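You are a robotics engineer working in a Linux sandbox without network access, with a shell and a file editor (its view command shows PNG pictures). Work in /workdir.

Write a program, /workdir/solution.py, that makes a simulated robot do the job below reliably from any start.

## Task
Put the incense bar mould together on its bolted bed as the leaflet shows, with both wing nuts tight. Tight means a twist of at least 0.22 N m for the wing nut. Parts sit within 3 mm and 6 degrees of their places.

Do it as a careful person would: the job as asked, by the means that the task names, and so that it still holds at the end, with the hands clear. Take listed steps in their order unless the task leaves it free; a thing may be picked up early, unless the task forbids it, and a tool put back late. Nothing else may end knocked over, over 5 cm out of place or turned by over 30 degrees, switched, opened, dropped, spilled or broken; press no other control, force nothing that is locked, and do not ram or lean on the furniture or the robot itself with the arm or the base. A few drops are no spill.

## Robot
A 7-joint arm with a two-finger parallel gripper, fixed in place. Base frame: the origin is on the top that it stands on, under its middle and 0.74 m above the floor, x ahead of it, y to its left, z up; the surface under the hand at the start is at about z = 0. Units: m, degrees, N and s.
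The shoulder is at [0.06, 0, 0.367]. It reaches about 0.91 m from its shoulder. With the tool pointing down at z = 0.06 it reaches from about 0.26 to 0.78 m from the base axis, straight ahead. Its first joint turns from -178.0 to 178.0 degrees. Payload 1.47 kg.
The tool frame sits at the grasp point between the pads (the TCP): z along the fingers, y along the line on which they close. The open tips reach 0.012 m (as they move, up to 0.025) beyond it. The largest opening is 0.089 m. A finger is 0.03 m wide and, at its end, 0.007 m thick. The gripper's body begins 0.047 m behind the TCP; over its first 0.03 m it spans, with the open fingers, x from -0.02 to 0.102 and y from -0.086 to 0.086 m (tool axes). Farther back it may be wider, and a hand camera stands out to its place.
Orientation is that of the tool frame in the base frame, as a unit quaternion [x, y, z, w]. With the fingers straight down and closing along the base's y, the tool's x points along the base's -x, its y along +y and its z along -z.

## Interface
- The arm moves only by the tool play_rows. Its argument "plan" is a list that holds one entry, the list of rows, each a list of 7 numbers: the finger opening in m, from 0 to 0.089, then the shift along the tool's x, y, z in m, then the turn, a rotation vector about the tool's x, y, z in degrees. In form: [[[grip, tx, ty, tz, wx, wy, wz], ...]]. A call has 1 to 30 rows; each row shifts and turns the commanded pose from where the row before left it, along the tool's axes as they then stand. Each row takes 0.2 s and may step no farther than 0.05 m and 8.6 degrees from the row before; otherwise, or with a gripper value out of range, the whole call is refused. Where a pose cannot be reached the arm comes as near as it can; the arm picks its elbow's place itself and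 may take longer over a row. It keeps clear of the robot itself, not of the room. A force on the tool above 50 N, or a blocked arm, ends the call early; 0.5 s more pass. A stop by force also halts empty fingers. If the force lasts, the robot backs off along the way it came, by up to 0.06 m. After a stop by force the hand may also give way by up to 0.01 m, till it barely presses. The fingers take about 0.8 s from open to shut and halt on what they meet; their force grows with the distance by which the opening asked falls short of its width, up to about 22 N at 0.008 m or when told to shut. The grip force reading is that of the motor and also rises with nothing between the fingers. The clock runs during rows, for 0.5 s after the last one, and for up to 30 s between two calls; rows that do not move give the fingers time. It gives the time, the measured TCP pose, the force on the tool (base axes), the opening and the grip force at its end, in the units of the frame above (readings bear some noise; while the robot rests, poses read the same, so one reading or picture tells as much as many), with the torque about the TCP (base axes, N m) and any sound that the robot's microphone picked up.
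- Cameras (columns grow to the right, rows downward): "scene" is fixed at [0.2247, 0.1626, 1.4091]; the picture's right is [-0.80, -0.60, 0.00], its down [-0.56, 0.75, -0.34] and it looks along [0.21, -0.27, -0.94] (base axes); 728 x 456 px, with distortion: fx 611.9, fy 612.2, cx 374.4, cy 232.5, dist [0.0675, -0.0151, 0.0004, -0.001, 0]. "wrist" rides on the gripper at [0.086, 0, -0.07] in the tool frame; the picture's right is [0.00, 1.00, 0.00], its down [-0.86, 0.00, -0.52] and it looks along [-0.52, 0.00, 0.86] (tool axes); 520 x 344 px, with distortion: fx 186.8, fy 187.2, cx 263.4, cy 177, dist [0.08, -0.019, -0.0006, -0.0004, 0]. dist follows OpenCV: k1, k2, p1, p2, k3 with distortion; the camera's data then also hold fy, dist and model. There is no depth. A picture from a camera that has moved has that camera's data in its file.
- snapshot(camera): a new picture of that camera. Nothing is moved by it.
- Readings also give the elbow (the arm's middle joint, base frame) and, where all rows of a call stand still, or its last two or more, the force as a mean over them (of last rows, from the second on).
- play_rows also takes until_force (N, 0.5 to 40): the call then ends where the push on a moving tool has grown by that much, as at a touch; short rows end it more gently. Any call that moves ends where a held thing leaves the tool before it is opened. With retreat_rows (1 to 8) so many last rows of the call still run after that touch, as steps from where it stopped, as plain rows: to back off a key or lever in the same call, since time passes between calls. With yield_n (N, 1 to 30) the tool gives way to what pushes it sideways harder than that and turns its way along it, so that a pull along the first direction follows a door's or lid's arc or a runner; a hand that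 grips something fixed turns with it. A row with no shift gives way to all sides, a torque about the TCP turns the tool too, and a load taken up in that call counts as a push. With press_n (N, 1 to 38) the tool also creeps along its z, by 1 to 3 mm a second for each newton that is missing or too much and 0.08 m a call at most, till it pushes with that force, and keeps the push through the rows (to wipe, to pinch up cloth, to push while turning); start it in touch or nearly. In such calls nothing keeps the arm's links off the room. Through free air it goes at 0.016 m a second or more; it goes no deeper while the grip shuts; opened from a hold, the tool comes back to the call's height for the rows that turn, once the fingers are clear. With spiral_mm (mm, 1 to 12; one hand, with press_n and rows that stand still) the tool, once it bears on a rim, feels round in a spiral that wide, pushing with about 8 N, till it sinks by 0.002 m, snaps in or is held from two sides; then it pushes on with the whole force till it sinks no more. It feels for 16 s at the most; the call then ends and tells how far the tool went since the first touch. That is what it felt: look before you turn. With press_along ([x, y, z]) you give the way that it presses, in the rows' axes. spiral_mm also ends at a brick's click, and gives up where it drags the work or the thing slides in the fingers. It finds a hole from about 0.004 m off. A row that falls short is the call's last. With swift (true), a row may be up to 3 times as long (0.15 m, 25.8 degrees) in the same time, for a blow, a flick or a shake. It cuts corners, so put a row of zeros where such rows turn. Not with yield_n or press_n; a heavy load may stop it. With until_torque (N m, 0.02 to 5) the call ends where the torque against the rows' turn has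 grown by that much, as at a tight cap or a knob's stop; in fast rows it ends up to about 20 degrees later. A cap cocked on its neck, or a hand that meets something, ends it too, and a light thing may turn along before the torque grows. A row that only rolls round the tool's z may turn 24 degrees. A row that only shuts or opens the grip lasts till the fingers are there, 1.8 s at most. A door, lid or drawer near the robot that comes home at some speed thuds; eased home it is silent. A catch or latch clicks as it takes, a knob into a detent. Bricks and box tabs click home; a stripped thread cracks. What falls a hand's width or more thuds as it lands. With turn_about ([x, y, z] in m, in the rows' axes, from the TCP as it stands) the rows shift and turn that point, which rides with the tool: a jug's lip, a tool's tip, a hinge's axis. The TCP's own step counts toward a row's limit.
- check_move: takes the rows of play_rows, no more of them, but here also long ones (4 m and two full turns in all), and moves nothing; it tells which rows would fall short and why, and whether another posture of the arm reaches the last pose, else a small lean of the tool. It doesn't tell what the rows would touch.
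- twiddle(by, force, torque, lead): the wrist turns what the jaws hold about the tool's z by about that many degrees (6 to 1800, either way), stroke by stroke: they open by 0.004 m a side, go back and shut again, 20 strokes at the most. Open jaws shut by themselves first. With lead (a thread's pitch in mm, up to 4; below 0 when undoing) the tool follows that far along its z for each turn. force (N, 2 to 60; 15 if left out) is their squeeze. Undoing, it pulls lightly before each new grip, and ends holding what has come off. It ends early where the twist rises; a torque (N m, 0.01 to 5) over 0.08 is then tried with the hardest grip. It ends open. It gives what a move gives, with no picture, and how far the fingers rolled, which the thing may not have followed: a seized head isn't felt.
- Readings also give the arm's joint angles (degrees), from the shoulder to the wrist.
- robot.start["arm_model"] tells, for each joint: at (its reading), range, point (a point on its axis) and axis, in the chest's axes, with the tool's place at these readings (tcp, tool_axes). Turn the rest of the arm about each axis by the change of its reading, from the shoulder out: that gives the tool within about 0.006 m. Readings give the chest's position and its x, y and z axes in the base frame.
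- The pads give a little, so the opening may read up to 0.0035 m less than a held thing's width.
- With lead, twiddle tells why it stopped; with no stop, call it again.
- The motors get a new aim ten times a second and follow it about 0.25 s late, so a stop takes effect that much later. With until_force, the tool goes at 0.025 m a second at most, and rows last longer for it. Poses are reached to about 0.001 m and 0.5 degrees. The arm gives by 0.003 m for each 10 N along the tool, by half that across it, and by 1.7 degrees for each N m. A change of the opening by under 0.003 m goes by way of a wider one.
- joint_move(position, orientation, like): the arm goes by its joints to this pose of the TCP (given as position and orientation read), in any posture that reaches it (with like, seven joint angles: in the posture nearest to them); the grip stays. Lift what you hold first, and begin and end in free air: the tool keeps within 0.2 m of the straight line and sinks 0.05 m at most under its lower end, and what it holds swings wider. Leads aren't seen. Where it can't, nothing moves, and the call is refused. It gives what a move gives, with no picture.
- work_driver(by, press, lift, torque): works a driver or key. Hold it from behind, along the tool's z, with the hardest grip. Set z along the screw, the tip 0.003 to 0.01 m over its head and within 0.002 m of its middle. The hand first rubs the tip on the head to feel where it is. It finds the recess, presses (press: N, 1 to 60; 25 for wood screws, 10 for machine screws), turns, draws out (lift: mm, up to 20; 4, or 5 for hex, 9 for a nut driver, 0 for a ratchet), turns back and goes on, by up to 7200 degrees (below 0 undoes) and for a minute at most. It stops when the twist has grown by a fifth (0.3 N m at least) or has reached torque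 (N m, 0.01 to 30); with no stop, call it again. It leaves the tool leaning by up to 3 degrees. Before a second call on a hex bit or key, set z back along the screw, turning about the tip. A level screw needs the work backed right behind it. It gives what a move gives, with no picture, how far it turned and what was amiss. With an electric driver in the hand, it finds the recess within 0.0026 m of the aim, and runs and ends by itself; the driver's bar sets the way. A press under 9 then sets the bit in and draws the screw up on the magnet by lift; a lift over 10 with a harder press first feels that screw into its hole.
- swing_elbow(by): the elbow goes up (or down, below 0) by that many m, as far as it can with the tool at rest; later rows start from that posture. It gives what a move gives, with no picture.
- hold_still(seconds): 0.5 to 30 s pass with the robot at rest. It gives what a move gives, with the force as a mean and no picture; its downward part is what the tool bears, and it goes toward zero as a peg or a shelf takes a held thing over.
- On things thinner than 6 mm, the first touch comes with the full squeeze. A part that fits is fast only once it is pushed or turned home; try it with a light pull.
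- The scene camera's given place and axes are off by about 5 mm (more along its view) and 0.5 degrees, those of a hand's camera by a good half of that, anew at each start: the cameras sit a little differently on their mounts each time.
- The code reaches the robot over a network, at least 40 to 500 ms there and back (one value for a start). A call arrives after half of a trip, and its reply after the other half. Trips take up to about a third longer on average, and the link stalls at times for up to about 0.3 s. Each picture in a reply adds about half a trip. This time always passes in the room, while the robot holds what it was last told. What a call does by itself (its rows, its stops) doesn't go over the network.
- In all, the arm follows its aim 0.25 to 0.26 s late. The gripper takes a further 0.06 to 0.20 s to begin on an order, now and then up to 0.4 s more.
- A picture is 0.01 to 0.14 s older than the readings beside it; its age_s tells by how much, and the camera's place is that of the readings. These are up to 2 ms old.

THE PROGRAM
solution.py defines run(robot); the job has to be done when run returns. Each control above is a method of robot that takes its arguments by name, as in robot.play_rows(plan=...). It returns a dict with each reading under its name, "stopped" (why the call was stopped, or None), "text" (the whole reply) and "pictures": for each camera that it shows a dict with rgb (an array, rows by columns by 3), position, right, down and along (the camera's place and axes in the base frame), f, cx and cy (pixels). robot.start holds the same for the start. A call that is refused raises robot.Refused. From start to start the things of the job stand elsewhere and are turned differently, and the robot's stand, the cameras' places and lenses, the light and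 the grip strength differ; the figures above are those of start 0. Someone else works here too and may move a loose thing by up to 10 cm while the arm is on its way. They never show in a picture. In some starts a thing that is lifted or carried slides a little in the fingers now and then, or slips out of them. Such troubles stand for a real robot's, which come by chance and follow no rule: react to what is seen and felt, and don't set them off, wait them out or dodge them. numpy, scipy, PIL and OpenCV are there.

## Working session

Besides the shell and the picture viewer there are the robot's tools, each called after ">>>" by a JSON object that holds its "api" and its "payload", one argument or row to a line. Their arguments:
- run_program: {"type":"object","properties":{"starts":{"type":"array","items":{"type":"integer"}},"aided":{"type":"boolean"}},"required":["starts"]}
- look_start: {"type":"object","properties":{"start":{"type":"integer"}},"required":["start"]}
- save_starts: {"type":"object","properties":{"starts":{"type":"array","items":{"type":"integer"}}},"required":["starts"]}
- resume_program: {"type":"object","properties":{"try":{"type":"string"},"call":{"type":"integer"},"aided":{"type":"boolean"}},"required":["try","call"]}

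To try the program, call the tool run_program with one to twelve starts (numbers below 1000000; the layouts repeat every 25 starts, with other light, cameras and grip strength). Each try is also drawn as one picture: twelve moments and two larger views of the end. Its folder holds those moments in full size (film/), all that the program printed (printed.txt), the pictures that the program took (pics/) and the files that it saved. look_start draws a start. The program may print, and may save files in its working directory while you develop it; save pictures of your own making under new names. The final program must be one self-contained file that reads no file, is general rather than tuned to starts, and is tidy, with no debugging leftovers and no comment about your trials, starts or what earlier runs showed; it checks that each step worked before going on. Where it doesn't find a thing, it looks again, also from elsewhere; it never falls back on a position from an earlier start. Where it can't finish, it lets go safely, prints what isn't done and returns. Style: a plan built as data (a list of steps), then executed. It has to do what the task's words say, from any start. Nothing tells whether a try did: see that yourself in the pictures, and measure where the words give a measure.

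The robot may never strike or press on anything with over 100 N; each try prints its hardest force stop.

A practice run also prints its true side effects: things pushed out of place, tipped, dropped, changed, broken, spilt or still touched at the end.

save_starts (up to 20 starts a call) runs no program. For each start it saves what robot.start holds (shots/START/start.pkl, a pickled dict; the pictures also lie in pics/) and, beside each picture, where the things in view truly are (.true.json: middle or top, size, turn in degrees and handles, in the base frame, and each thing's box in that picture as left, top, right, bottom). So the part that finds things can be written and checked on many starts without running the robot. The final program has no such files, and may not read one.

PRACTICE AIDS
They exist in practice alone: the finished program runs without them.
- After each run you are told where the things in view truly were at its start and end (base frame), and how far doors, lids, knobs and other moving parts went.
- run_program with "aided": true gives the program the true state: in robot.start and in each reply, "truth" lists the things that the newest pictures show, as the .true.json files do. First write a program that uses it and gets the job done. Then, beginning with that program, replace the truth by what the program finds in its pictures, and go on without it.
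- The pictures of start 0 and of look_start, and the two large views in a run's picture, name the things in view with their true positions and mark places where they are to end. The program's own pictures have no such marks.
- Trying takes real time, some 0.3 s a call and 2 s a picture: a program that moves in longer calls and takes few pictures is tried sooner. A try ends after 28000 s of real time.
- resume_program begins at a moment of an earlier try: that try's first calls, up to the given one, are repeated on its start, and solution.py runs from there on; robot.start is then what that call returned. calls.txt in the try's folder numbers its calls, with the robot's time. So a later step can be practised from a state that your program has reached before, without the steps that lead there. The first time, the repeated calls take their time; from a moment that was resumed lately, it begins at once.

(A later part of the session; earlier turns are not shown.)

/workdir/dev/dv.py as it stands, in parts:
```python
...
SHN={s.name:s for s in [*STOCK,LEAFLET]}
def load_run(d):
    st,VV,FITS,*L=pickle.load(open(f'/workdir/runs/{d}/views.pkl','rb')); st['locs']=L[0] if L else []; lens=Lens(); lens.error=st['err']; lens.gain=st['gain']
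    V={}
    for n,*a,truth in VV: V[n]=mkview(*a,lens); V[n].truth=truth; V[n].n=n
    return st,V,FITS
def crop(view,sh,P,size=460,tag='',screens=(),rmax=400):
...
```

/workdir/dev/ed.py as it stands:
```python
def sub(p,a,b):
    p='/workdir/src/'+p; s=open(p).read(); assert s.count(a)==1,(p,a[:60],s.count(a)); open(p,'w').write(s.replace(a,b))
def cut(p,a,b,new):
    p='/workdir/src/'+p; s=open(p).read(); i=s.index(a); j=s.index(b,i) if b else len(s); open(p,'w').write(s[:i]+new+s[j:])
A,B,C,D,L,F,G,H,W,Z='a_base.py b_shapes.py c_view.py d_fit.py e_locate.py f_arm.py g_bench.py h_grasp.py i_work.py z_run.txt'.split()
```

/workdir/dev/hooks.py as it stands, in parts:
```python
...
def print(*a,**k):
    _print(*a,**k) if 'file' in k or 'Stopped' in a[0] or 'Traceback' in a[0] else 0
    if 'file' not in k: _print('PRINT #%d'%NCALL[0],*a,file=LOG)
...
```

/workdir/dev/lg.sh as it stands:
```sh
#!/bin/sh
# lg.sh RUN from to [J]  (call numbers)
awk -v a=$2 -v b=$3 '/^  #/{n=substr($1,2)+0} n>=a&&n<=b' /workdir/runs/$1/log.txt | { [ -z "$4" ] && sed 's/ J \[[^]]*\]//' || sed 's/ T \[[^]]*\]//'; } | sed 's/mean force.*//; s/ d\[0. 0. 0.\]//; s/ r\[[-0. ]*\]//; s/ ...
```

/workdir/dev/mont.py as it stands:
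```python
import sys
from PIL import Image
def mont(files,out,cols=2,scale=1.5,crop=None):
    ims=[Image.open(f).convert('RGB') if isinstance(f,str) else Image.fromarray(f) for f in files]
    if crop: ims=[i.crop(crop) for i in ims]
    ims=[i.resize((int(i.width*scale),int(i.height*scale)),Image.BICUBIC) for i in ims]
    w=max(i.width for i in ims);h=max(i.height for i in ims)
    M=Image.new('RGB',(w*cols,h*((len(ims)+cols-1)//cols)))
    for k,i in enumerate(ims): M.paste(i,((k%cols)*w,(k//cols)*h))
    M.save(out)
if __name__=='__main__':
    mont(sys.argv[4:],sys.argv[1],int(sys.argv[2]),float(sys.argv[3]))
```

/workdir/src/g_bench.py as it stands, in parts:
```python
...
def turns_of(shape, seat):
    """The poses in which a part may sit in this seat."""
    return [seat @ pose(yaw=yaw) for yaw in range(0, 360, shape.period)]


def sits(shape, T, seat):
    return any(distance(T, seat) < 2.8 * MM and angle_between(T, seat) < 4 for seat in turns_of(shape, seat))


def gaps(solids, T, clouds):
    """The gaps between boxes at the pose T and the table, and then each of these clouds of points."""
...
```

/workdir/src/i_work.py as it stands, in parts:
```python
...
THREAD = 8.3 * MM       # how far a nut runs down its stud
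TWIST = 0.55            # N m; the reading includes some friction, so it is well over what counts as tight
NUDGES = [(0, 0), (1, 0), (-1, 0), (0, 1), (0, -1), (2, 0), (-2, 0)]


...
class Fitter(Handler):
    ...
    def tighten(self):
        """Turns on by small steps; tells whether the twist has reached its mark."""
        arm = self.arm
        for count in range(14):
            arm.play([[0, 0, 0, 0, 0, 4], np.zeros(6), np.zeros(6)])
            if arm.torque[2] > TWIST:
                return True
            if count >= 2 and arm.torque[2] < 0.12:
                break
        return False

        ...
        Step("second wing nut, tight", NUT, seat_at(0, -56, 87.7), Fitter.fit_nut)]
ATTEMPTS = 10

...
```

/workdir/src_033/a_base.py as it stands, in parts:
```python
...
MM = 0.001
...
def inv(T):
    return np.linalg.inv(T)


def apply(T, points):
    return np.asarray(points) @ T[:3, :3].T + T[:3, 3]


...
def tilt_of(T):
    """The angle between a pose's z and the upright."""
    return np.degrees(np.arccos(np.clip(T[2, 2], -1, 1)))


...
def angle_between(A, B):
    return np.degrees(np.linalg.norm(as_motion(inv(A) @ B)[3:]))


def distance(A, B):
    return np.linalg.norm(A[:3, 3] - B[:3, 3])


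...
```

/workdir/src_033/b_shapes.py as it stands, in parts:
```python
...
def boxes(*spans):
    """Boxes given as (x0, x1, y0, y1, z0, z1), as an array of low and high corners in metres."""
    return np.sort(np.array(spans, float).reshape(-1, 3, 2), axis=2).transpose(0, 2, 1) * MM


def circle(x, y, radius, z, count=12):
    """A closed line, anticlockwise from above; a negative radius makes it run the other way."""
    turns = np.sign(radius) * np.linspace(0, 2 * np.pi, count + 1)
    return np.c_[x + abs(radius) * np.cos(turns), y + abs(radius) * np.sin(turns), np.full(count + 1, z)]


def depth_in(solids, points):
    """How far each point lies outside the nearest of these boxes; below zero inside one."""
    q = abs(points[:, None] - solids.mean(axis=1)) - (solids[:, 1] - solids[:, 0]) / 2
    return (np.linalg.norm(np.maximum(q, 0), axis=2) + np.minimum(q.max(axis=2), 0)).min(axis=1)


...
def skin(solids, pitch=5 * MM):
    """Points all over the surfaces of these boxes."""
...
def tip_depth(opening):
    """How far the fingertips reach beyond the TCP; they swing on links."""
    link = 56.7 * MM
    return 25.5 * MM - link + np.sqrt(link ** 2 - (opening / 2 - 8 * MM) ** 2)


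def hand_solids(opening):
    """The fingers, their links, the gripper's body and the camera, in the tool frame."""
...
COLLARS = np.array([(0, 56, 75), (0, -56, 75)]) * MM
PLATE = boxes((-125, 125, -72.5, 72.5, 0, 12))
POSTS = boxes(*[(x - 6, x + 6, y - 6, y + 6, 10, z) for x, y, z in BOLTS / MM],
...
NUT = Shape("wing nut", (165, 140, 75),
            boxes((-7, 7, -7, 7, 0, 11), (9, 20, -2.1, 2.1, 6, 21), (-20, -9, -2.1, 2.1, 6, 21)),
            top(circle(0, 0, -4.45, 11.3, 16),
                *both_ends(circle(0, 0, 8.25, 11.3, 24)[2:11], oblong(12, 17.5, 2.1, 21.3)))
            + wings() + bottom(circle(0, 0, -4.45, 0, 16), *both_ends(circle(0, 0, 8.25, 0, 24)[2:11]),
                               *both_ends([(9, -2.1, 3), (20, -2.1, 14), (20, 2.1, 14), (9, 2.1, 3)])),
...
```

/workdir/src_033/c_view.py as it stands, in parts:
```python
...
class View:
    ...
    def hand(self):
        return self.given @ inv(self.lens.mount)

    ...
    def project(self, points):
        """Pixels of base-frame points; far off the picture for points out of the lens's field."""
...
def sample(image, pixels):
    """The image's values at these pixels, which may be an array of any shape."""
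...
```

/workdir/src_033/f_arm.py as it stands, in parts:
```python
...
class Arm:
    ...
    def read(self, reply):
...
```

```bash
cd /workdir; grep -h "fit check_seat wing" runs/03[345]*/log.txt | cut -c27-120; cd dev; python - <<'EOF'
from dv import *
ims=[]
for d,lo,hi in (('035_start146',940,950),('035_start142',560,570)):
    st,V,F=load_run(d)
    for who,name,ns,T,P,m,s in F:
        if who=='check_seat' and name=='wing nut' and lo<ns[0]<hi:
            for n in ns: ims.append(crop(V[n],NUT,P,380,'%d m%.2f'%(n,m)))
from PIL import Image
Image.fromarray(np.hstack(ims)).save('/tmp/m.png')
EOF
```

```text
[506, 508] m0.91 s1.00 moved [ 0.1 -0.4  0.5] [-0.2  0.4  0.9]
[584, 586] m0.92 s1.00 moved [ 0.3 -0.1 -0. ] [ 0.5 -0.8  0.9]
[470, 472] m0.88 s1.00 moved [-0.4 -0.2 -0.1] [0.6 0.3 0.6]
[564, 566] m0.91 s1.00 moved [-0.8 -0.3 -0.5] [ 0.1 -0.6  0.6]
[412, 414] m0.93 s1.00 moved [ 0.1 -0.1  0.2] [ 0.2 -2.2  0.9]
[484, 486] m0.93 s1.00 moved [ 0.1 -0.2  0.7] [ 0.3 -0.3  0.5]
[743, 745] m0.85 s1.00 moved [-0.4 -0.  -0. ] [ 0.1 -1.5  0.5]
[830, 832] m0.90 s1.00 moved [-0.4 -0.  -0.4] [0.1 0.1 1.2]
[512, 514] m0.95 s1.00 moved [-0.2 -0.4  0.1] [-0.1 -0.1  1.2]
[583, 585] m0.94 s1.00 moved [-0.2 -0.3 -0.3] [ 0.2 -1.9  1.1]
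[419, 421] m0.91 s1.00 moved [-0.5 -0.1  0.2] [0.4 0.1 0.7]
[525, 527] m0.95 s1.00 moved [-0.3 -0.2  0.1] [-0.1  0.1  0.4]
[440, 442] m0.88 s1.00 moved [-0.3  0.  -0.3] [ 0. -2.  2.]
[518, 520] m0.93 s1.00 moved [-0.1  0.2  0.6] [0.8 0.2 2.7]
[574, 576] m0.85 s1.00 moved [-0.2 -0.1  0.3] [ 0.8 -1.5  2.6]
[676, 678] m0.87 s1.00 moved [ 0.1 -0.1  0.5] [ 0.6 -0.3  3. ]
[403, 405] m0.90 s1.00 moved [-0.4 -0.  -0.5] [ 0.1 -0.9  0.4]
[480, 482] m0.92 s1.00 moved [-0.2 -0.1 -0.3] [-0.1 -1.1  0.1]
[407, 409] m0.93 s0.98 moved [-0.1 -0.1 -0.3] [-0.  -2.2  1.4]
[509, 511] m0.93 s1.00 moved [-0.3 -0.3 -0.3] [ 0.1 -0.5  0.2]
[613, 615] m0.92 s1.00 moved [-0.3 -0.3  0.2] [ 0.  -1.1  0.7]
[718, 720] m0.95 s1.00 moved [-0.5 -0.2  0.2] [ 0.4 -0.2  1.9]
[566, 568] m0.92 s1.00 moved [-0.2 -0.3 -0. ] [ 0.3 -1.4  3.8]
[596, 598] m0.94 s0.98 moved [ 0.2 -0.1  0.2] [ 0.  -1.9  2.2]
[669, 671] m0.92 s1.00 moved [-0.  -0.4  0.1] [-0.1 -0.6  2.6]
[613, 615] m0.91 s1.00 moved [-0.6 -0.4  0.2] [-0.1 -0.8  0.7]
[689, 691] m0.95 s1.00 moved [-1.  -0.2 -0.3] [ 0.3 -0.2  1.1]
[910, 912] m0.92 s1.00 moved [-0.5 -0.6 -0. ] [ 0.2 -0.4  0.5]
[1021, 1023] m0.95 s1.00 moved [-0.  -0.6  0.7] [0.2 0.  0.7]
[947, 949] m0.84 s1.00 moved [-0.2 -0.2  0.3] [ 0.6 -1.7  4.3]
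[980, 982] m0.88 s1.00 moved [ 0.1 -0.3  0.6] [ 0.6 -1.5  4.2]
[1012, 1014] m0.82 s1.00 moved [ 0.3 -0.2  1.1] [ 0.6 -1.3  4.6]
[1043, 1045] m0.88 s1.00 moved [-0.1 -0.1  0.5] [ 0.6 -1.3  4.6]
[1071, 1073] m0.83 s1.00 moved [ 0.  -0.2  0.5] [ 0.3 -0.7  4.8]
[1101, 1103] m0.86 s1.00 moved [ 0.  -0.3  0.3] [ 0.4 -0.5  4.3]
[750, 752] m0.89 s1.00 moved [ 0.1 -0.1  0.2] [ 0.4 -2.1  1.1]
[838, 840] m0.92 s1.00 moved [-0.4 -0.1  0.1] [-0.2  0.3  0.6]
```

View /tmp/m.png

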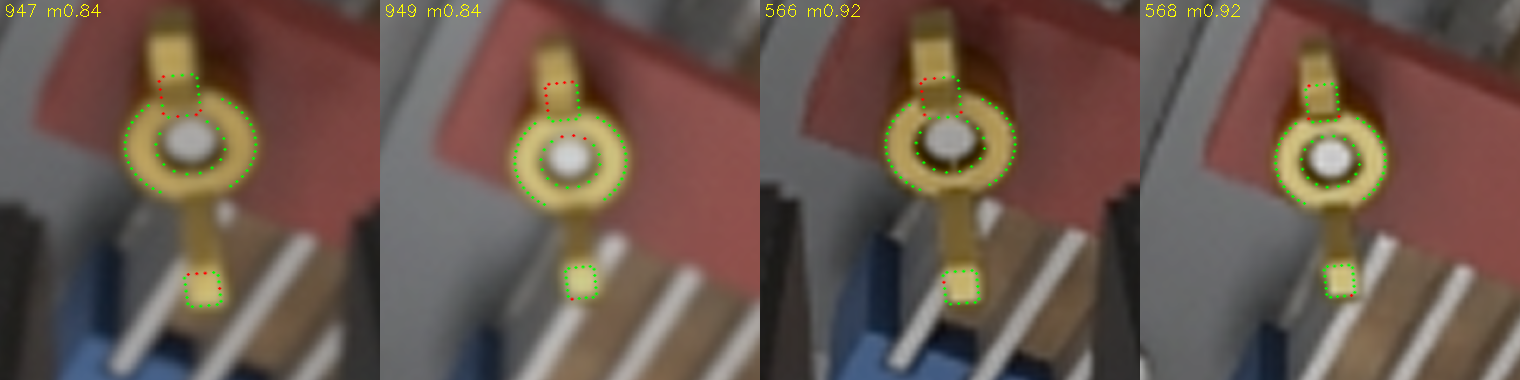

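```bash
cd /workdir; dev/lg.sh 035_start146 936 946 | cut -c1-150;  dev/lg.sh 035_start142 556 565 | cut -c1-150; grep -h "J \[" runs/035_start142/log.txt | awk '{s=$0; sub(/.* J \[/,"",s); sub(/\].*/,"",s); split(s,a," "); if (a[3]>80||a[3]<-80) print $1,$2,$3,s}' | head; grep -h "J \[" runs/035_start148/log.txt | awk '{s=$0; sub(/.* J \[/,"",s); sub(/\].*/,"",s); split(s,a," "); if (a[3]>80||a[3]<-80||a[5]>110||a[5]<-110) print $1,$2,$3,s}' | head -30
```

```text
 #936 t1664 n2 d[-2.2 -0. -0. ] p [ 485.2 -213.7 125.9] F [-0.4, 0.1, 0.1] T [-0.03, 0.03, 0.01] w50.3
 #937 t1666 n2 p [ 485.3 -213.7 125.9] F [0.4, -0.9, 0.4] T [0.02, 0.0, -0.04] w4.4 
 #938 t1667 n16 d[ 0.1 -0.1 0.1] r[ -0.1 -0.2 180.1] {'until_torque': 0.15} p [ 485.4 -213.8 125.8] F [-0.1, 1.6, -0.6] T [0.07, -0.04, -0.18] w4.4 st
tighten
 #939 t1668 n3 r[0. 0. 4.] p [ 485.4 -213.8 125.8] F [-0.8, 0.1, 0.7] T [0.11, -0.07, 0.16] w4.8 
 #940 t1669 n3 r[0. 0. 4.] p [ 485.4 -213.8 125.8] F [0.4, 0.0, 0.7] T [0.11, -0.11, 0.32] w4.8 
 #941 t1670 n3 r[0. 0. 4.] p [ 485.4 -213.8 125.8] F [0.2, -0.1, -0.5] T [-0.07, 0.04, 0.44] w4.8 
 #942 t1672 n3 r[0. 0. 4.] p [ 485.4 -213.8 125.9] F [1.1, -0.8, -2.8] T [-0.01, -0.08, 0.49] w5.2 
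 #943 t1673 n3 r[0. 0. 4.] p [ 485.4 -213.9 126. ] F [2.7, 1.4, -3.4] T [0.01, -0.01, 0.51] w6.6 
 #944 t1674 n3 r[0. 0. 4.] p [ 485.3 -213.9 126.1] F [1.0, -1.2, -2.6] T [-0.04, -0.01, 0.6] w7.4 
 -> tighten True
 #945 t1676 n2 p [ 485.1 -213.8 126.8] F [-0.2, 0.0, -1.0] T [0.0, 0.04, 0.0] w29.7 
check_seat wing nut
 #946 t1678 n3 d[ 0. 0.1 -25. ] p [ 484.5 -215. 151.8] F [0.5, 0.0, -0.1] T [-0.02, 0.01, 0.01] w29.7
 #556 t1042 n2 p [ 435.2 -213.5 125.4] F [-1.4, 1.0, -0.1] T [-0.01, 0.05, 0.02] w4.4 
 #557 t1043 n16 d[-0.2 0.2 -0.2] r[ 0.1 0.1 180.1] {'until_torque': 0.15} p [ 435.4 -213.6 125.4] F [-0.9, 1.1, -0.7] T [-0.04, 0.03, -0.11] w4.4 stop
tighten
 #558 t1044 n3 r[0. 0. 4.] p [ 435.4 -213.6 125.4] F [-0.6, 0.3, 0.3] T [0.06, -0.05, 0.25] w4.7 
 #559 t1045 n3 r[0. 0. 4.] p [ 435.4 -213.6 125.4] F [0.0, 0.3, -1.6] T [-0.13, 0.11, 0.28] w4.7 
 #560 t1046 n3 r[0. 0. 4.] p [ 435.4 -213.6 125.4] F [-0.4, -0.7, -0.2] T [-0.03, -0.06, 0.33] w4.7 
 #561 t1048 n3 r[0. 0. 4.] p [ 435.4 -213.7 125.4] F [-0.9, -0.6, 0.4] T [-0.01, -0.03, 0.47] w5.1 
 #562 t1049 n3 r[0. 0. 4.] p [ 435.4 -213.7 125.4] F [0.2, -0.4, 0.8] T [0.06, -0.07, 0.53] w6.4 
 #563 t1050 n3 r[0. 0. 4.] p [ 435.5 -213.7 125.5] F [-0.9, -0.5, -0.4] T [0.02, 0.05, 0.61] w7.5 
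 -> tighten True
 #564 t1052 n2 p [ 435.5 -213.7 125.4] F [0.3, -0.3, -0.1] T [0.0, 0.0, 0.0] w30.4 
check_seat wing nut
 #565 t1053 n3 d[ -0. -0. -25.] p [ 435.7 -213.6 150.4] F [-0.9, -0.7, 0.7] T [0.0, -0.01, -0.03] w30.4
#169 t326 play -138   23  117  126  -22   66  -10
#185 t410 play  -57   41   79   95  139  -79 -152
#269 t611 play  -55    4   47  144 -158   -2  152
#273 t625 play -111   24  117  126  -24   67   99
#575 t1276 play  -64   20   23  156 -118   33  -18
#577 t1278 play  -64   20   23  156 -117   33  -18
#578 t1279 play  -64   20   23  156 -117   33  -18
#579 t1280 play  -64   20   23  156 -117   33  -18
#580 t1282 play  -64   20   23  156 -118   33  -18
#581 t1284 play  -64   22   22  155 -120   34  -17
#597 t1320 play  -70   21   28  156 -118   35  161
#599 t1322 play  -69   21   29  156 -118   35  161
#600 t1324 play  -70   23   28  155 -120   36  162
#606 t1341 play  -65   20   24  156 -118   33  -18
#608 t1344 play  -65   22   24  155 -119   34  -17
#614 t1362 play  -67   20   26  156 -118   34  162
#616 t1364 play  -67   20   26  156 -118   34  161
#617 t1365 play  -67   20   26  156 -118   34  161
#618 t1366 play  -67   20   27  156 -118   34  162
#619 t1368 play  -67   22   26  155 -120   35  162
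```

```bash
cd /workdir; cat > /tmp/e.py <<'EOF'
exec(open('/workdir/dev/ed.py').read())
sub(G,'''def sits(shape, T, seat):
    return any(distance(T, seat) < 2.8 * MM and angle_between(T, seat) < 4 for seat in turns_of(shape, seat))
''','''def sits(shape, T, seat):
    """Whether a part at the pose T is in this seat. A nut's wings may point anywhere."""
    angle = tilt_of(T) if shape is NUT else min(angle_between(T, way) for way in turns_of(shape, seat))
    return distance(T, seat) < 2.8 * MM and angle < 5
''')
sub(W,'''TWIST = 0.55            # N m; the reading includes some friction, so it is well over what counts as tight
''','''TWIST = 0.55            # N m; the reading includes some friction, so it is well over what counts as tight
LEAST_TWIST = 0.4       # N m; enough, if the wings pry the fingers apart before that
''')
sub(W,"            if arm.torque[2] > TWIST:\n","            if arm.torque[2] > (LEAST_TWIST if arm.opening > 7 * MM else TWIST):\n")
EOF
python /tmp/e.py; for r in runs/03[345]*; do echo -n "$r "; grep -B1 -e "-> tighten True" $r/log.txt | grep "#" | sed 's/.* T \[[^,]*,[^,]*, \([^]]*\)\] w\([0-9.]*\).*/\1,w\2/' | paste -sd' '; done; dev/lg.sh 035_start144 318 392 | grep -v strays | grep -v "^ #.*w[0-9.]* *$" | cut -c1-170
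```

```text
runs/033_start108 0.72,w5.6 0.6,w5.2
runs/033_start110 0.6,w4.7 0.56,w4.8
runs/034_start130 0.57,w4.9 0.56,w4.9
runs/034_start131 0.58,w5.1 0.6,w5.3
runs/034_start132 0.69,w5.4 0.71,w5.0
runs/034_start134 0.6,w4.9 0.71,w5.4
runs/034_start136 0.57,w6.3 0.57,w6.7
runs/034_start137 0.56,w6.7 0.6,w6.8
runs/034_start139 0.63,w5.0 0.58,w4.9
runs/034_start140 0.61,w5.4 0.59,w5.3
runs/035_start141 0.6,w5.1 0.69,w5.4
runs/035_start142 0.61,w7.5 0.58,w6.3 0.56,w6.4
runs/035_start143 0.68,w5.4 0.69,w5.2
runs/035_start144 0.59,w4.6 0.56,w4.7
runs/035_start146 0.6,w7.4 0.57,w7.3 0.61,w8.0 0.59,w8.0 0.58,w8.3 0.56,w8.0
runs/035_start148 0.75,w5.2 0.58,w5.2
insert wall
FORCED DROP wall 21 26
PRINT #320 Setback: forced drop.
regroup
recover wall [ 432. -283. 64.] [325, 327, 329] True m0.75 cpu 4 [56. -9. 39.] up [0.2 0. 1. ] TRUE-belief [-0.3 0.4 0.3] tilt 166 (belief 13.8)
choose
 drop 0.0 cpu 0.2
grip wall
 at [ 441. -279. 39.] grasp [45. 0. 42.2] [180. 0. 0.] w4+10 lean 14 span/roll [381. -39.]
 fit check_place wall [325, 327, 329, 333] m0.65 s1.00 moved [-0. -0.2 0. ] [-0.3 0. -0.1]
 fit check_place wall [333] m0.36 s1.00 moved [-0. -0.1 0. ] [ 0.1 -0. -0. ]
PRINT #333 Setback: the wall is not where it was.
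regroup
recover wall [ 441. -279. 39.] [338, 340, 342] True m0.74 cpu 3 [56. -9. 39.] up [-0.2 0. 1. ] TRUE-belief [ 0.1 -0.3 0.1] tilt 166 (belief 13.6)
choose
 drop 0.0 cpu 0.4
grip wall
 at [ 441. -279. 39.] grasp [-28. 0. 42.2] [ 0. 180. 0.] w4+10 lean 14 span/roll [369. -41.]
 fit check_place wall [338, 340, 342, 346] m0.66 s1.00 moved [ 0.1 0.7 -0.1] [ 1.1 -0.1 -0.1]
 fit check_place wall [346] m0.43 s1.00 moved [-0. 0.2 0. ] [-0.2 0. 0. ]
 fit check_place wall [338, 340, 342, 346, 348] m0.59 s1.00 moved [ 0.1 0.7 -0. ] [ 1.8 -0. -0.1]
 fit check_place wall [348] m0.34 s1.00 moved [0.1 0.1 0. ] [-0.2 0.1 0.1]
PRINT #348 Setback: the wall is not where it was.
regroup
recover wall [ 441. -279. 39.] [353, 355, 357] True m0.58 cpu 4 [56. -9. 39.] up [ 0.2 -0. 1. ] TRUE-belief [-0.1 0.3 0. ] tilt 166 (belief 13.7)
choose
 drop 0.0 cpu 0.5
grip wall
 at [ 441. -279. 39.] grasp [-45. 0. 42.2] [ 0. 180. 0.] w4+10 lean 14 span/roll [321. 133.]
 fit check_place wall [353, 355, 357, 361] m0.77 s1.00 moved [-0.3 -0.6 -0. ] [-1.2 -0.1 -0. ]
 fit check_place wall [361] m0.95 s1.00 moved [-0.1 0. -0.1] [-0. -0. -0.1]
 fit check_place wall [353, 355, 357, 361, 363] m0.78 s1.00 moved [ 0.2 -0.1 0.1] [-0.3 -0. 0. ]
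 fit check_place wall [363] m0.89 s1.00 moved [ 0. 0.2 -0. ] [-0.2 0. 0. ]
insert wall
 fit check_hold wall [374] m0.84 s0.92 moved [-0.5 0.4 -0.1] [-0. -0.3 -0.1]
 check_hold TRUE-belief [ 0.6 -1.1 -0.3] tilt 180 (belief 0.4)
enter wall
 fit check_hold wall [376] m0.82 s0.92 moved [-0.3 0.4 0.1] [-0. -0.1 -0.1]
 check_hold TRUE-belief [ 0.3 -1.1 -0.4] tilt 175 (belief 5.3)
 -> enter False
 fit check_hold wall [379] m0.81 s0.92 moved [-0.3 0.4 0.1] [-0. -0.1 -0.1]
 check_hold TRUE-belief [-0. -1.2 -0.3] tilt 175 (belief 5.2)
enter wall
 fit check_hold wall [381] m0.81 s0.92 moved [-0.3 0.4 0.1] [-0. -0.1 -0.1]
 check_hold TRUE-belief [ 0.1 -1. 0.3] tilt 175 (belief 5.1)
 #388 t763 n13 d[ 3.2 0.1 12.3] r[-0.1 -5.3 -0. ] {'until_torque': 0.15} p [ 426.1 -278.7 88.7] F [1.7, 0.1, -0.4] T [0.02, -0.05, -0.01] w3.9 stopped in row 9: the torqu
 -> enter False
 fit check_hold wall [390] m0.84 s0.92 moved [-0.2 0.4 0.1] [-0. -0.2 -0.1]
 check_hold TRUE-belief [-0.6 -0.6 -0.1] tilt 178 (belief 1.9)
enter wall
 fit check_hold wall [392] m0.83 s0.92 moved [-0.3 0.4 0. ] [-0. -0.1 -0.1]
 check_hold TRUE-belief [-0.4 -0.5 -0.5] tilt 174 (belief 5.3)
```

```bash
cd /workdir; dev/lg.sh 035_start141 498 520 | grep -v strays | grep -v "^ #.*w[0-9.]* *$" | cut -c1-170;  dev/lg.sh 035_start148 571 612 | grep -v strays | grep -v "^ #.*w[0-9.]* *$" | cut -c1-170; dev/lg.sh 035_start144 36 60 | grep -v strays | cut -c1-170 | tail -22
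```

```text
recover press bar [ 245. -197. 113.] [498, 500, 502] True m0.99 cpu 5 [-265. 16. 1.] up [-0. 0. 1.] snap TRUE-belief [ 0.6 -0.2 0. ] tilt 180 (belief 0.0)
choose
 drop 0.0 cpu 0.1
grip press bar
 at [ 170. -205. -0.] grasp [-15. -0. 27.6] [ 0. 180. 0.] w30+14 lean 0 span/roll [195. 0.]
PRINT #508 Setback: the press bar is not where it was.
regroup
recover press bar [ 170. -205. 0.] [513, 515, 517] True m1.00 cpu 5 [-268. -54. 1.] up [0. 0. 1.] snap TRUE-belief [ 0.7 -0.5 0. ] tilt 180 (belief 0.0)
choose
 drop 0.0 cpu 0.1
grip press bar
 at [ 167. -275. -0.] grasp [-0. -0. 27.6] [ 0. 180. 0.] w30+14 lean 0 span/roll [238. -6.]
 #581 t1284 n6 d[-0. -0. 16.7] UF5 p [ 278.4 -226.1 40. ] F [-0.6, 0.5, -0.1] T [0.02, 0.01, 0.01] w44.5 stopped in row 5: TOUCH
PRINT #581 Setback: the fingers met something beside the press bar.
regroup
choose
 drop 0.0 cpu 0.3
grip press bar
 at [ 281. -266. 0.] grasp [-10. 0. 31.7] [173.9 0. -46.6] w30+14 lean 30 span/roll [383. 33.]
 #591 t1306 n6 d[ 0. 0. 17.9] UF5 p [ 280.9 -260. 39.9] F [0.5, -0.1, 1.1] T [-0.03, 0.01, 0.0] w44.5 stopped in row 5: TOUCH
PRINT #591 Setback: the fingers met something beside the press bar.
regroup
choose
 drop 0.0 cpu 0.4
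grip press bar
 at [ 281. -267. 0.] grasp [-35. 0. 31.7] [173.9 -0. 46.6] w30+14 lean 30 span/roll [218. 66.]
 #600 t1324 n6 d[ 0. -0. 17.2] UF5 p [ 280.3 -227.5 40. ] F [0.0, -0.1, 0.9] T [-0.02, 0.01, 0.01] w44.5 stopped in row 5: TOUCH
PRINT #600 Setback: the fingers met something beside the press bar.
regroup
choose
 drop 0.0 cpu 0.3
grip press bar
 at [ 281. -267. 0.] grasp [-35. 0. 31.7] [ 0. 150. 0.] w30+14 lean 30 span/roll [ 218. -114.]
 #608 t1344 n6 d[ 0. 0. 17.8] UF5 p [ 279.7 -225.4 39.9] F [-0.2, -0.1, 0.4] T [0.0, 0.02, 0.03] w44.5 stopped in row 5: TOUCH
PRINT #608 Setback: the fingers met something beside the press bar.
regroup
choose
 drop 0.0 cpu 0.3
grip press bar
 at [ 281. -267. 0.] grasp [-35. 0. 31.7] [173.9 -0. 46.6] w30+14 lean 30 span/roll [218. 66.]
choose
 drop None cpu 0.3
relay
grip liner
 at [ 233. -399. 13.] grasp [ 6. 0. 24.1] [ 0. 180. 0.] w60+12 lean 17 span/roll [313. 113.]
 #48 t103 n5 d[ -7.9 23.6 -114.1] r[0.4 3. 0. ] p [ 221.7 -387. 329.8] F [-0.4, -0.6, -0.3] T [0.0, 0.0, 0.01] w86.3
 #49 t104 join n1 p [ 240.2 -379.5 330.3] F [0.6, 0.9, -0.8] T [0.0, 0.0, -0.02] w86.3
 #50 t107 n9 d[ -4.4 36.7 245.3] r[16.9 2.1 0. ] p [ 240.1 -375.2 80.2] F [0.0, -0.6, 0.5] T [-0.01, -0.03, 0.0] w86.3
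 fit check_place liner [43, 45, 47, 51] m0.99 s0.99 moved [-0. 0.2 -0. ] [ 0.3 -0.2 -0.1]
 fit check_place liner [51] m1.00 s0.88 moved [0.1 0.2 0.6] [-0.2 0.1 0.1]
 #52 t110 n9 d[ 0.9 -1.1 38.7] r[ 0.3 0. -0.1] UF5 p [ 239.4 -386.5 45.1] F [0.9, -0.5, -0.6] T [-0.01, 0.01, -0.05] w86.3
 fit check_place liner [43, 45, 47, 51, 53] m0.99 s0.99 moved [ 0. -0.1 -0.5] [ 0.2 -0.1 -0. ]
 fit check_place liner [53] m1.00 s0.75 moved [0.2 0.1 0.3] [-0.4 0.1 0. ]
 #54 t111 n2 d[ 0.1 -0.7 1.2] r[ 0.5 0. -0. ] p [ 239.8 -388. 44.3] F [0.1, 0.1, 0.6] T [0.01, 0.02, 0.05] w86.3
 #55 t112 n2 r[-0.5 0. -0. ] p [ 239.6 -387.7 43.6] F [-0.4, -0.7, -0.1] T [0.02, -0.04, 0.04] w86.3
 #56 t113 n3 d[-0. 0. 8.1] UF5 p [ 239.8 -391.2 36.7] F [-0.2, -0.3, 0.2] T [-0.03, -0.02, -0.01] w86.0
 #57 t114 n2 d[-0.1 0.9 -0.3] p [ 239.1 -389.7 36.8] F [-0.4, -0.3, 0.4] T [0.02, 0.01, 0.0] w86.5
 #58 t116 n2 p [ 238.7 -389.8 36.6] F [-0.4, 0.7, 0.3] T [-0.03, 0.0, 0.01] w0.0 
PRINT #58 Setback: the fingers missed the liner.
regroup
 #59 t118 n5 d[ -0. 0. -40.] UF15 p [ 238.4 -377.7 74.4] F [0.0, 0.3, 0.0] T [-0.01, -0.01, 0.0] w0.0
 #60 t121 n11 d[ 5.4 -44.6 -250.6] r[-17.3 -2.4 -0. ] p [ 238.6 -377.7 330.9] F [-0.8, 0.2, -0.6] T [0.03, 0.04, -0.03] w0.0
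```

```bash
cd /workdir/dev; python - <<'EOF'
from dv import *
st,V,F=load_run('035_start148')
ns=[n for n in V if 570<n<612]; print(ns)
stops={581:(278.4,-226.1,40),591:(280.9,-260,39.9),600:(280.3,-227.5,40),608:(279.7,-225.4,39.9)}
things=[(k,T,s) for k,(T,s) in st['fixtures'].items()]+[(n,P,SHN[n].solids) for n,P,*_ in st['parts'] if n not in('press bar','wing nut')]
ims=[]
for c,p in stops.items():
    v=V[max(n for n in ns if n<c)]; H=v.hand.copy(); H[:3,3]=np.array(p)*MM; hs=hand_solids(.0445); o=[]
    for k,T,s in things:
        pts=apply(inv(H)@T,skin(s,1.5*MM) if k not in('leaflet','stand') else skin(s,.01))
        for i,b in enumerate(hs):
            d=depth_in(b[None],pts); o.append((round(d.min()*1000,1),k,i,np.round((pts[d.argmin()]-[0,0,tip_depth(.0445)])*1000)))
    print(c,sorted(o,key=lambda x:x[0])[:3]); ims.append(v.raw.astype(np.uint8))
from PIL import Image
Image.fromarray(np.hstack(ims[:3])).save('/tmp/m.png')
EOF
```

```text
[574, 576, 586, 588, 596, 598, 605, 607]
581 [(np.float64(3.2), 'plate', 0, array([14., 32.,  0.])), (np.float64(8.5), 'plate', 2, array([14., 35.,  0.])), (np.float64(9.2), 'end comb', 4, array([ 15.,  50., -41.]))]
591 [(np.float64(0.6), 'plate', 1, array([ 14., -30.,   0.])), (np.float64(8.6), 'plate', 3, array([ 14., -30.,   0.])), (np.float64(11.5), 'end comb', 3, array([  6., -48.,  -8.]))]
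600 [(np.float64(1.2), 'plate', 1, array([-14., -30.,   0.])), (np.float64(7.3), 'end comb', 5, array([-16., -49., -42.])), (np.float64(8.6), 'plate', 3, array([-14., -30.,   0.]))]
608 [(np.float64(1.8), 'plate', 0, array([15., 31., -0.])), (np.float64(7.8), 'end comb', 4, array([ 16.,  49., -42.])), (np.float64(8.5), 'plate', 2, array([14., 31.,  1.]))]
```

View /tmp/m.png

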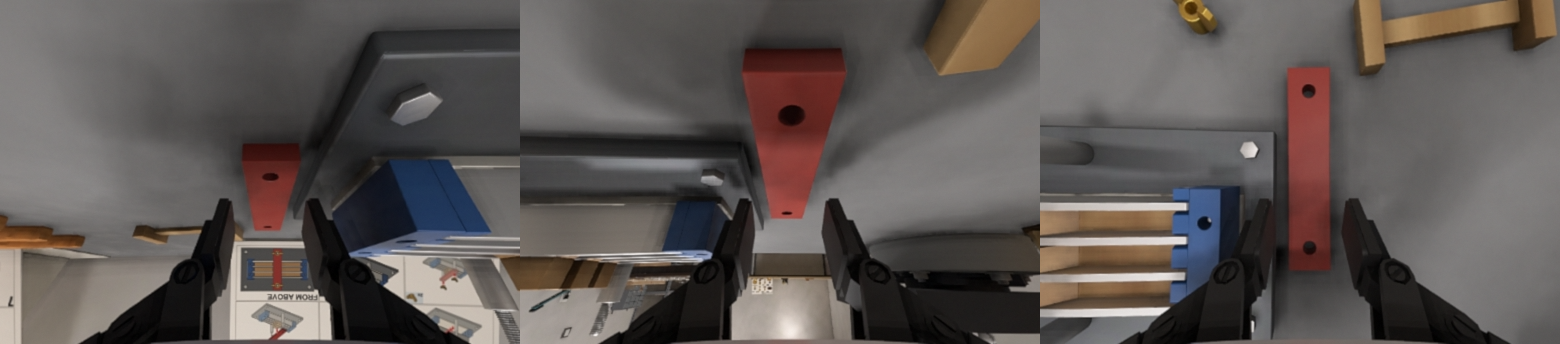

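```bash
cd /workdir/dev; python - <<'EOF'
from dv import *
st,V,F=load_run('035_start148'); bed=st['bed']; ims=[]
ns=sorted(V)
for n in (596,ns[4],ns[6]):
    v=V[n]; g=np.moveaxis(np.mgrid[-150:150:.25,-90:90:.25,12:13],0,-1)[:,:,0].transpose(1,0,2)*MM
    im=np.clip(sample(v.rgb,v.project(apply(bed,g)))*1.6,0,255).astype(np.uint8).copy()
    for x in (-130,-125,125,130):
        for y in range(-60,70,20): cv2.circle(im,(int((x+150)*4),int((y+90)*4)),2,(255,0,0),-1)
    for y in (-75,-72.5,72.5,75):
        for x in range(-120,130,20): cv2.circle(im,(int((x+150)*4),int((y+90)*4)),2,(255,0,0),-1)
    ims.append(np.hstack([im[:,:260],im[:,-260:]]))
from PIL import Image
Image.fromarray(np.hstack(ims)).save('/tmp/m.png')
EOF
```

```text
(no output)
```

View /tmp/m.png

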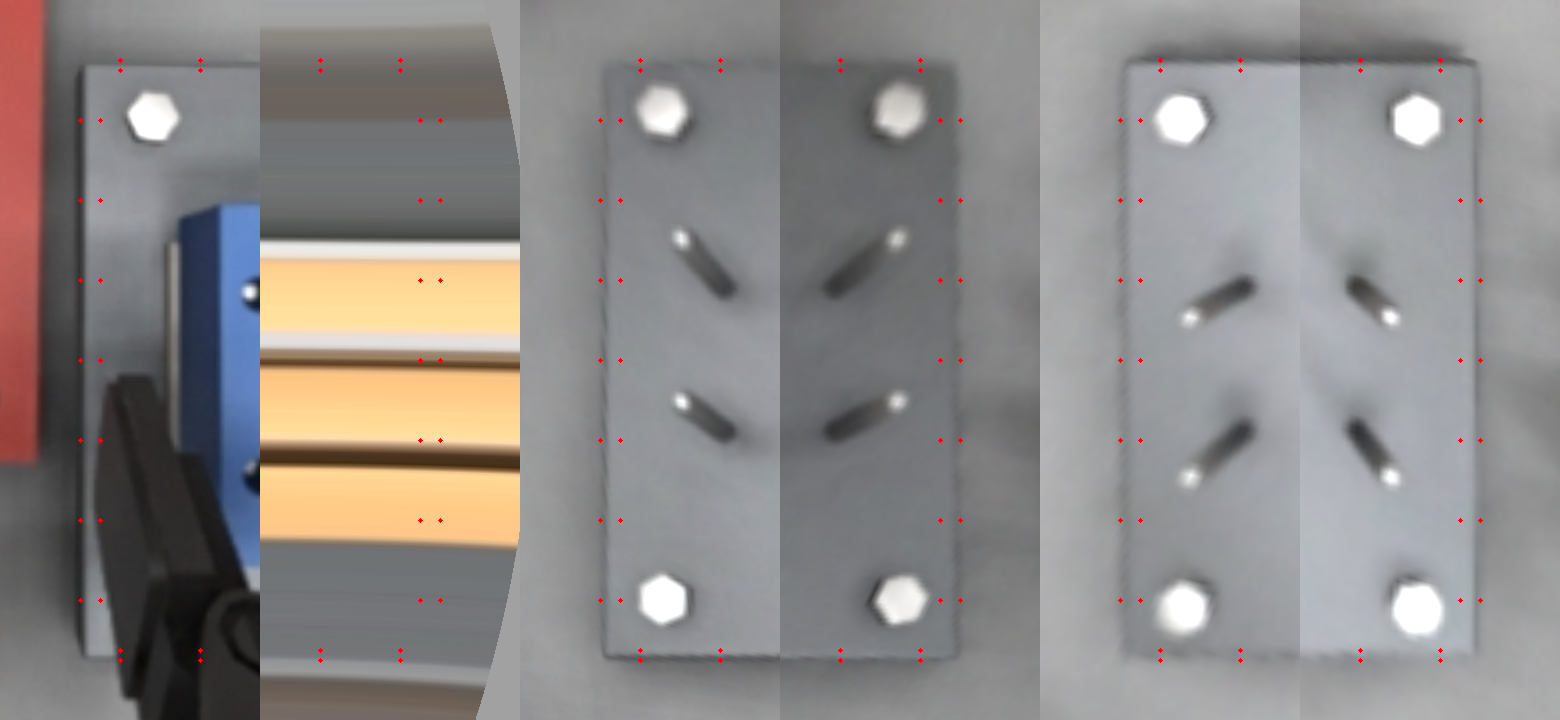

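```bash
cd /workdir; grep -n PLATE src/*; cat > /tmp/e.py <<'EOF'
exec(open('/workdir/dev/ed.py').read())
sub(B,"PLATE = boxes((-125, 125, -72.5, 72.5, 0, 12))","PLATE = boxes((-130, 130, -75, 75, 0, 12))")
sub(W,"ATTEMPTS = 10","ATTEMPTS = 12")
EOF
python /tmp/e.py; cat src/e_bed.py src/e_locate.py; sed -i 's/^FP=.5; FLO=.1; FMAX=.*/FP=.5; FLO=.1; FMAX={"wall":2,"rammer":1,"wing nut":3}/' dev/force.py; ./mk.sh dev/hooks.py dev/force.py dev/tail1.py
```

```text
src/b_shapes.py:68:PLATE = boxes((-125, 125, -72.5, 72.5, 0, 12))
src/g_bench.py:232:        self.fix("plate", self.bed, PLATE)
# ---------------------------------------------------------------- finding the bed

def spot_image(view, radius):
    """How much brighter than its surroundings a white spot of this radius (px) is."""
    white = view.rgb.min(axis=2)
    around = cv2.GaussianBlur(white, (0, 0), 1.6 * radius)
    return (cv2.GaussianBlur(white, (0, 0), 0.7 * radius) - around) / (around + 10)


def spot_bed(view):
    """The bare bed's rough pose, from its four white bolt heads on plain grey, or None."""
    spots = spot_image(view, max(1.5, BOLT_RADIUS * view.focus[0] / view.camera[2, 3]))
    white = cv2.GaussianBlur(view.rgb.min(axis=2), (0, 0), 0.8) + 5
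    plate = np.array([(x, y, 12) for x in range(-80, 81, 8) for y in range(-64, 65, 8)]) * MM
    rings = BOLTS[:, None] + circle(0, 0, 12, 0) * MM
    places = view.on_plane(peaks(spots, 5, 0.03)[:500], BOLTS[0, 2])
    scales = np.linalg.norm(places[:, None] - places[None], axis=2) / (2 * np.hypot(*BOLTS[0, :2]))
    best, best_score = None, 1.12
    for i, j in zip(*np.nonzero(np.triu(abs(scales - 1) < 0.05))):
        across = places[j] - places[i]
        for side in (1, -1):
            yaw = np.arctan2(across[1], across[0]) + side * np.arctan2(BOLTS[0, 1], BOLTS[0, 0])
            bed = pose((places[i] + places[j]) * [0.5, 0.5, 0], np.degrees(yaw))
            seeming = bed @ np.diag([scales[i, j], scales[i, j], 1, 1])
            heads = view.project(apply(seeming, BOLTS))
            if view.in_frame(heads, 4).all() and sample(spots, heads).min() > 0.02:
                around = np.percentile(sample(white, view.project(apply(seeming, rings))), 85, axis=1)
                score = (sample(white, heads) / around).min()
                dark, light = np.percentile(sample(white, view.project(apply(seeming, plate))), [12, 88])
                if score > best_score and light < 1.7 * dark:
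                    best, best_score = bed, score
    if best is not None and best[:2, 0] @ (best[:2, 3] - SHOULDER[:2]) < 0:
        best = best @ pose(yaw=180)
    return best


def find_spot(view, point, radius, reach):
    """The pixel of the white spot within reach (px) of where this point should show, or None."""
    pixel = view.project(point)
    if not view.in_frame(pixel, reach + 2) or view.hidden(point[None])[0]:
        return None
    size = max(1.0, radius * view.focus[0] / np.linalg.norm(point - view.camera[:3, 3]))
    corner = np.round(pixel).astype(int) - reach
    window = spot_image(view, size)[corner[1]:corner[1] + 2 * reach + 1, corner[0]:corner[0] + 2 * reach + 1]
    row, column = np.unravel_index(window.argmax(), window.shape)
    if min(row, column) == 0 or max(row, column) == 2 * reach or window[row, column] < 0.025:
        return None
    return corner + [column + vertex(*window[row, column - 1:column + 2]),
                     row + vertex(*window[row - 1:row + 2, column])]


def calibrate(views, bed, lens):
    """Fits the bed's pose and the camera mount's error together; gives the pose and the misfit (px)."""
    bolts = [(point, BOLT_RADIUS, 0.4) for point in BOLTS]
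    pins = [(point, 1.5 * MM, 1.0) for point in PIN_TIPS]
    spread = np.r_[3 * MM, 3 * MM, 5 * MM, [0.006] * 3, 0.02, 0.02, 0.7 * MM, 0.1]
    guess = np.zeros(10)

    def placed(v):
        lens.error = motion(v[:6])
        return bed @ pose(v[6:9], np.degrees(v[9]))

    for marks, reach in ((bolts, 11), (bolts + pins, 4), (bolts + pins, 3)):
        T = placed(guess)
        seen = [(view, point, weight, find_spot(view, apply(T, point), radius, reach))
                for view in views for point, radius, weight in marks]
        seen = [entry for entry in seen if entry[3] is not None]
        if len(seen) < 2 * len(views):
            return bed, np.inf

        def misfit(v):
            T = placed(v)
            gaps = [weight * (view.project(apply(T, point)) - pixel) for view, point, weight, pixel in seen]
            return np.r_[np.concatenate(gaps), 0.15 * v / spread]

        result = least_squares(misfit, guess, loss="soft_l1", f_scale=0.15, x_scale=spread)
        guess = result.x
    return placed(guess), np.percentile(abs(result.fun[:-10]), 75)


# ---------------------------------------------------------------- finding parts that lie anyhow

SECTORS = 16


def brassy(colours):
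    """Which colours have the wing nuts' hue, in light or in shade; wood is redder."""
    red, green, blue = np.moveaxis(colours, -1, 0)
    return (red - blue > 0.25 * red + 3) & (green - blue > 0.6 * (red - blue)) & (green < red)


def brass_fit(T, views, screens):
    """How well a wing nut at this pose covers the brass that the pictures show there, and only that."""
    core = np.vstack([circle(0, 0, 6.3, 5.5), *both_ends([(11, 0, 9), (13, 0, 13), (17, 0, 15), (15, 0, 18)])]) * MM
    filled, covered = [], []
    for view in views:
        pixels, scale = view.project(apply(T, core)), view.focus[0] / distance(T, view.camera)
        shown = view.in_frame(pixels, 1) & ~view.hidden(apply(T, core))
        for place, solids in screens:
            shown &= ~blocked(solids, apply(inv(place), view.camera[:3, 3]), apply(inv(place) @ T, core))
        filled += list(brassy(colours_at(view, pixels))[shown])
        gap = cKDTree(view.project(apply(T, NUT.skin))).query(np.argwhere(brassy(view.rgb))[:, ::-1])[0] / scale
        covered += list(gap[gap < 0.02] < 3 * MM)
    return np.sum(filled) / (len(filled) + 2) * np.sum(covered) / (len(covered) + 2)


def loose_edges(view, shape, known):
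    """The picture's edges that have this shape's paint on one side and belong to none of the known parts.

    Gives, for each direction of that side, how far each pixel of an ideal lens is from such an edge.
    """
    rgb = cv2.GaussianBlur(view.rgb, (0, 0), 0.6)
    rows, columns = np.nonzero(cv2.Canny(np.clip(rgb, 0, 255).astype(np.uint8), 20, 30, L2gradient=True))
    slopes = cv2.Sobel(rgb, -1, 1, 0) + 1j * cv2.Sobel(rgb, -1, 0, 1)
    angles = np.angle((slopes[rows, columns] ** 2).sum(axis=1)) / 2
    angles, pixels = np.r_[angles, angles + np.pi], np.tile(np.c_[columns, rows], (2, 1))
    normals = np.c_[np.cos(angles), np.sin(angles)]
    inside, outside = (colours_at(view, pixels + side * normals) for side in (1.1, -1.1))
    keep = likeness(inside, shape.paint, 1.5) ** 2 * (1 - likeness(outside, inside)) > 0.07
    if shape is NUT:
        keep &= brassy(inside)
    for part in known:
        rim, inward = rim_pixels(view, part.shape, part.pose, in_sight(view, part.shape, part.pose))
        keep &= cKDTree(np.c_[rim, 2 * inward]).query(np.c_[pixels, 2 * normals], distance_upper_bound=2.2)[0] > 2.2
    ideal = np.clip(np.round(view.rays(pixels[keep])[:, :2] * view.focus + view.centre), 0, view.size - 1).astype(int)
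    maps = np.ones((SECTORS, *view.size[::-1]), np.uint8)
    for sector, image in enumerate(maps):
        facing = abs(wrap(np.degrees(angles[keep]) - 360 * sector / SECTORS)) < 22
        image[ideal[facing, 1], ideal[facing, 0]] = 0
    return np.array([cv2.distanceTransform(image, cv2.DIST_L2, 3) for image in maps])


def outline_scores(shape, turns, middles, views, maps, tolerance):
    """How well the upper face of each pose lies on those edges; tolerance is in pixels."""
    face = (turns[:, 2] @ shape.sides.T).argmax(axis=1)
    outlines = (shape.outlines[face] @ turns.transpose(0, 2, 1).astype(np.float32)).reshape(len(face), 2, -1, 3)
    outlines[:, 0] += middles[:, None]
    score = 0
    for view, distances in zip(views, maps):
        camera = view.camera.astype(np.float32)
        x, y, z = ((outlines[:, 0] - camera[:3, 3]).reshape(-1, 3) @ camera[:3, :3]).T
        dx, dy, dz = (outlines[:, 1].reshape(-1, 3) @ camera[:3, :3]).T
        sector = np.round(np.arctan2(x * dz - z * dx, z * dy - y * dz) * (SECTORS / 2 / np.pi)).astype(int) % SECTORS
        column, row = (np.clip(q / z * f + c + 0.5, 0, end - 1).astype(int)
                       for q, f, c, end in zip((x, y), view.focus, view.centre, view.size))
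        misses = np.minimum(distances[sector, row, column], tolerance) / tolerance
        score += (1 - misses ** 2).reshape(len(face), -1).mean(axis=1)
    return score / len(views) * (np.einsum("ij,ij->i", turns[:, 2], shape.sides[face]) > 0.6)


def likely_poses(shape, views, known, expected, rng):
    """Scatters poses round the expected one, and lets the best of them climb onto the pictures' edges."""
    maps = [loose_edges(view, shape, known) for view in views]
    count = 60000
    scatter = rng.choice([0.15, 0.5, 1.0], (count, 1))
    angles = rng.normal(size=(count, 3)) * scatter * [150, 20, 25] + [yaw_of(expected), 0, 0]
    angles[:, 2] += rng.choice([0, 0, 90, -90, 180 * (not shape.reversible)], count)
    turns = Rotation.from_euler("ZYX", angles, degrees=True).as_matrix()
    middles = np.c_[expected[:2, 3] + rng.normal(size=(count, 2)) * scatter * 0.08, rng.uniform(0, 0.075, count)]
    pixel = np.mean([distance(view.camera, expected) / view.focus[0] for view in views])
    lever = np.hypot(shape.size[[1, 0, 0]], shape.size[[2, 2, 1]]) / 2
    for tolerance, keep, trials, rounds in ((7, 2000, 8, 3), (4.5, 500, 12, 5), (3, 120, 25, 8), (2, 40, 40, 8)):
        scores = outline_scores(shape, turns, middles, views, maps, tolerance)
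        order = np.argsort(-scores)
        bins = np.round(np.c_[middles / (8 * MM), turns[:, :, 0] * 8, turns[:, :, 2] * 3][order])
        order = order[np.sort(np.unique(bins, axis=0, return_index=True)[1])]
        face = (turns[order, 2] @ shape.sides.T).argmax(axis=1)
        best = np.concatenate([order[face == k][:keep // len(shape.sides)] for k in range(len(shape.sides))])
        turns, middles, scores = turns[best], middles[best], scores[best]
        for _ in range(rounds):
            size = (len(best), trials, 6)
            steps = rng.normal(size=size) * tolerance * pixel * rng.choice([0, 0.25, 0.6, 1.5], size)
            steps[..., 0] *= rng.choice([1, shape.size[0] / 0.04], size[:2])
            moved = middles[:, None] + steps[..., :3] @ turns.transpose(0, 2, 1)
            twists = Rotation.from_rotvec(steps[..., 3:].reshape(-1, 3) / lever).as_matrix()
            turned = turns[:, None] @ twists.reshape(*size[:2], 3, 3)
            tried = outline_scores(shape, turned.reshape(-1, 3, 3), moved.reshape(-1, 3), views, maps, tolerance)
            tried = tried.reshape(size[:2])
            better = np.nonzero(tried.max(axis=1) > scores)[0]
            pick = better, tried[better].argmax(axis=1)
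            turns[better], middles[better], scores[better] = turned[pick], moved[pick], tried[pick]
    for k in np.argsort(-scores)[:24]:
        T = pose(middles[k])
        T[:3, :3] = turns[k]
        yield T @ pose(-shape.middle)


def plainest(shape, T):
    """Of the poses that look like T, the one that is most upright. A wall's top edge alone does not show its lean."""
    top = pose((0, 0, shape.size[2]))
    if shape.reversible and T[2, 2] < -0.3:
        T = T @ top @ pose(roll=180)
    if shape is WALL and abs(T[2, 1]) < 0.6:
        T = T @ top @ pose(roll=-np.degrees(np.arctan2(T[2, 1], T[2, 2]))) @ inv(top)
    return T


def rested(shape, T):
    """T, or the pose in which the part lies flat on the table, if that is nearly the same."""
    if shape is NUT and abs(T[2, 2]) < 0.17:    # on its side, it rests on its hub and one wing
        tip = swing(T[:3, 2], np.cross(UP, np.cross(T[:3, 2], UP)) / np.hypot(*T[:2, 2]))
        return pose(apply(T, shape.middle)) @ turn(tip) @ pose(-apply(T, shape.middle)) @ T
    axis, middle, tips = abs(T[2, :3]).argmax(), apply(T, shape.middle), corners(shape.solids)
    flat = pose(middle) @ turn(swing(T[:3, axis] * np.sign(T[2, axis]), UP)) @ pose(-middle) @ T
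    flat = raised(flat, -apply(flat, tips)[:, 2].min())
    return flat if abs(apply(flat, tips) - apply(T, tips)).max() < 2.6 * MM else T


def absurdity(shape, T, things):
    """0 for a pose that rests on something; more, the deeper it is sunk in things or the higher it floats."""
    points = apply(T, shape.skin)
    depths = [depth_in(solids, apply(inv(place), points)) for place, solids, _ in things]
    depth = np.min([points[:, 2], *depths], axis=0)
    return max(np.mean(depth < -2.5 * MM) - 0.08, 0) + np.clip((depth.min() - 4 * MM) / 0.05, 0, 0.3)
```

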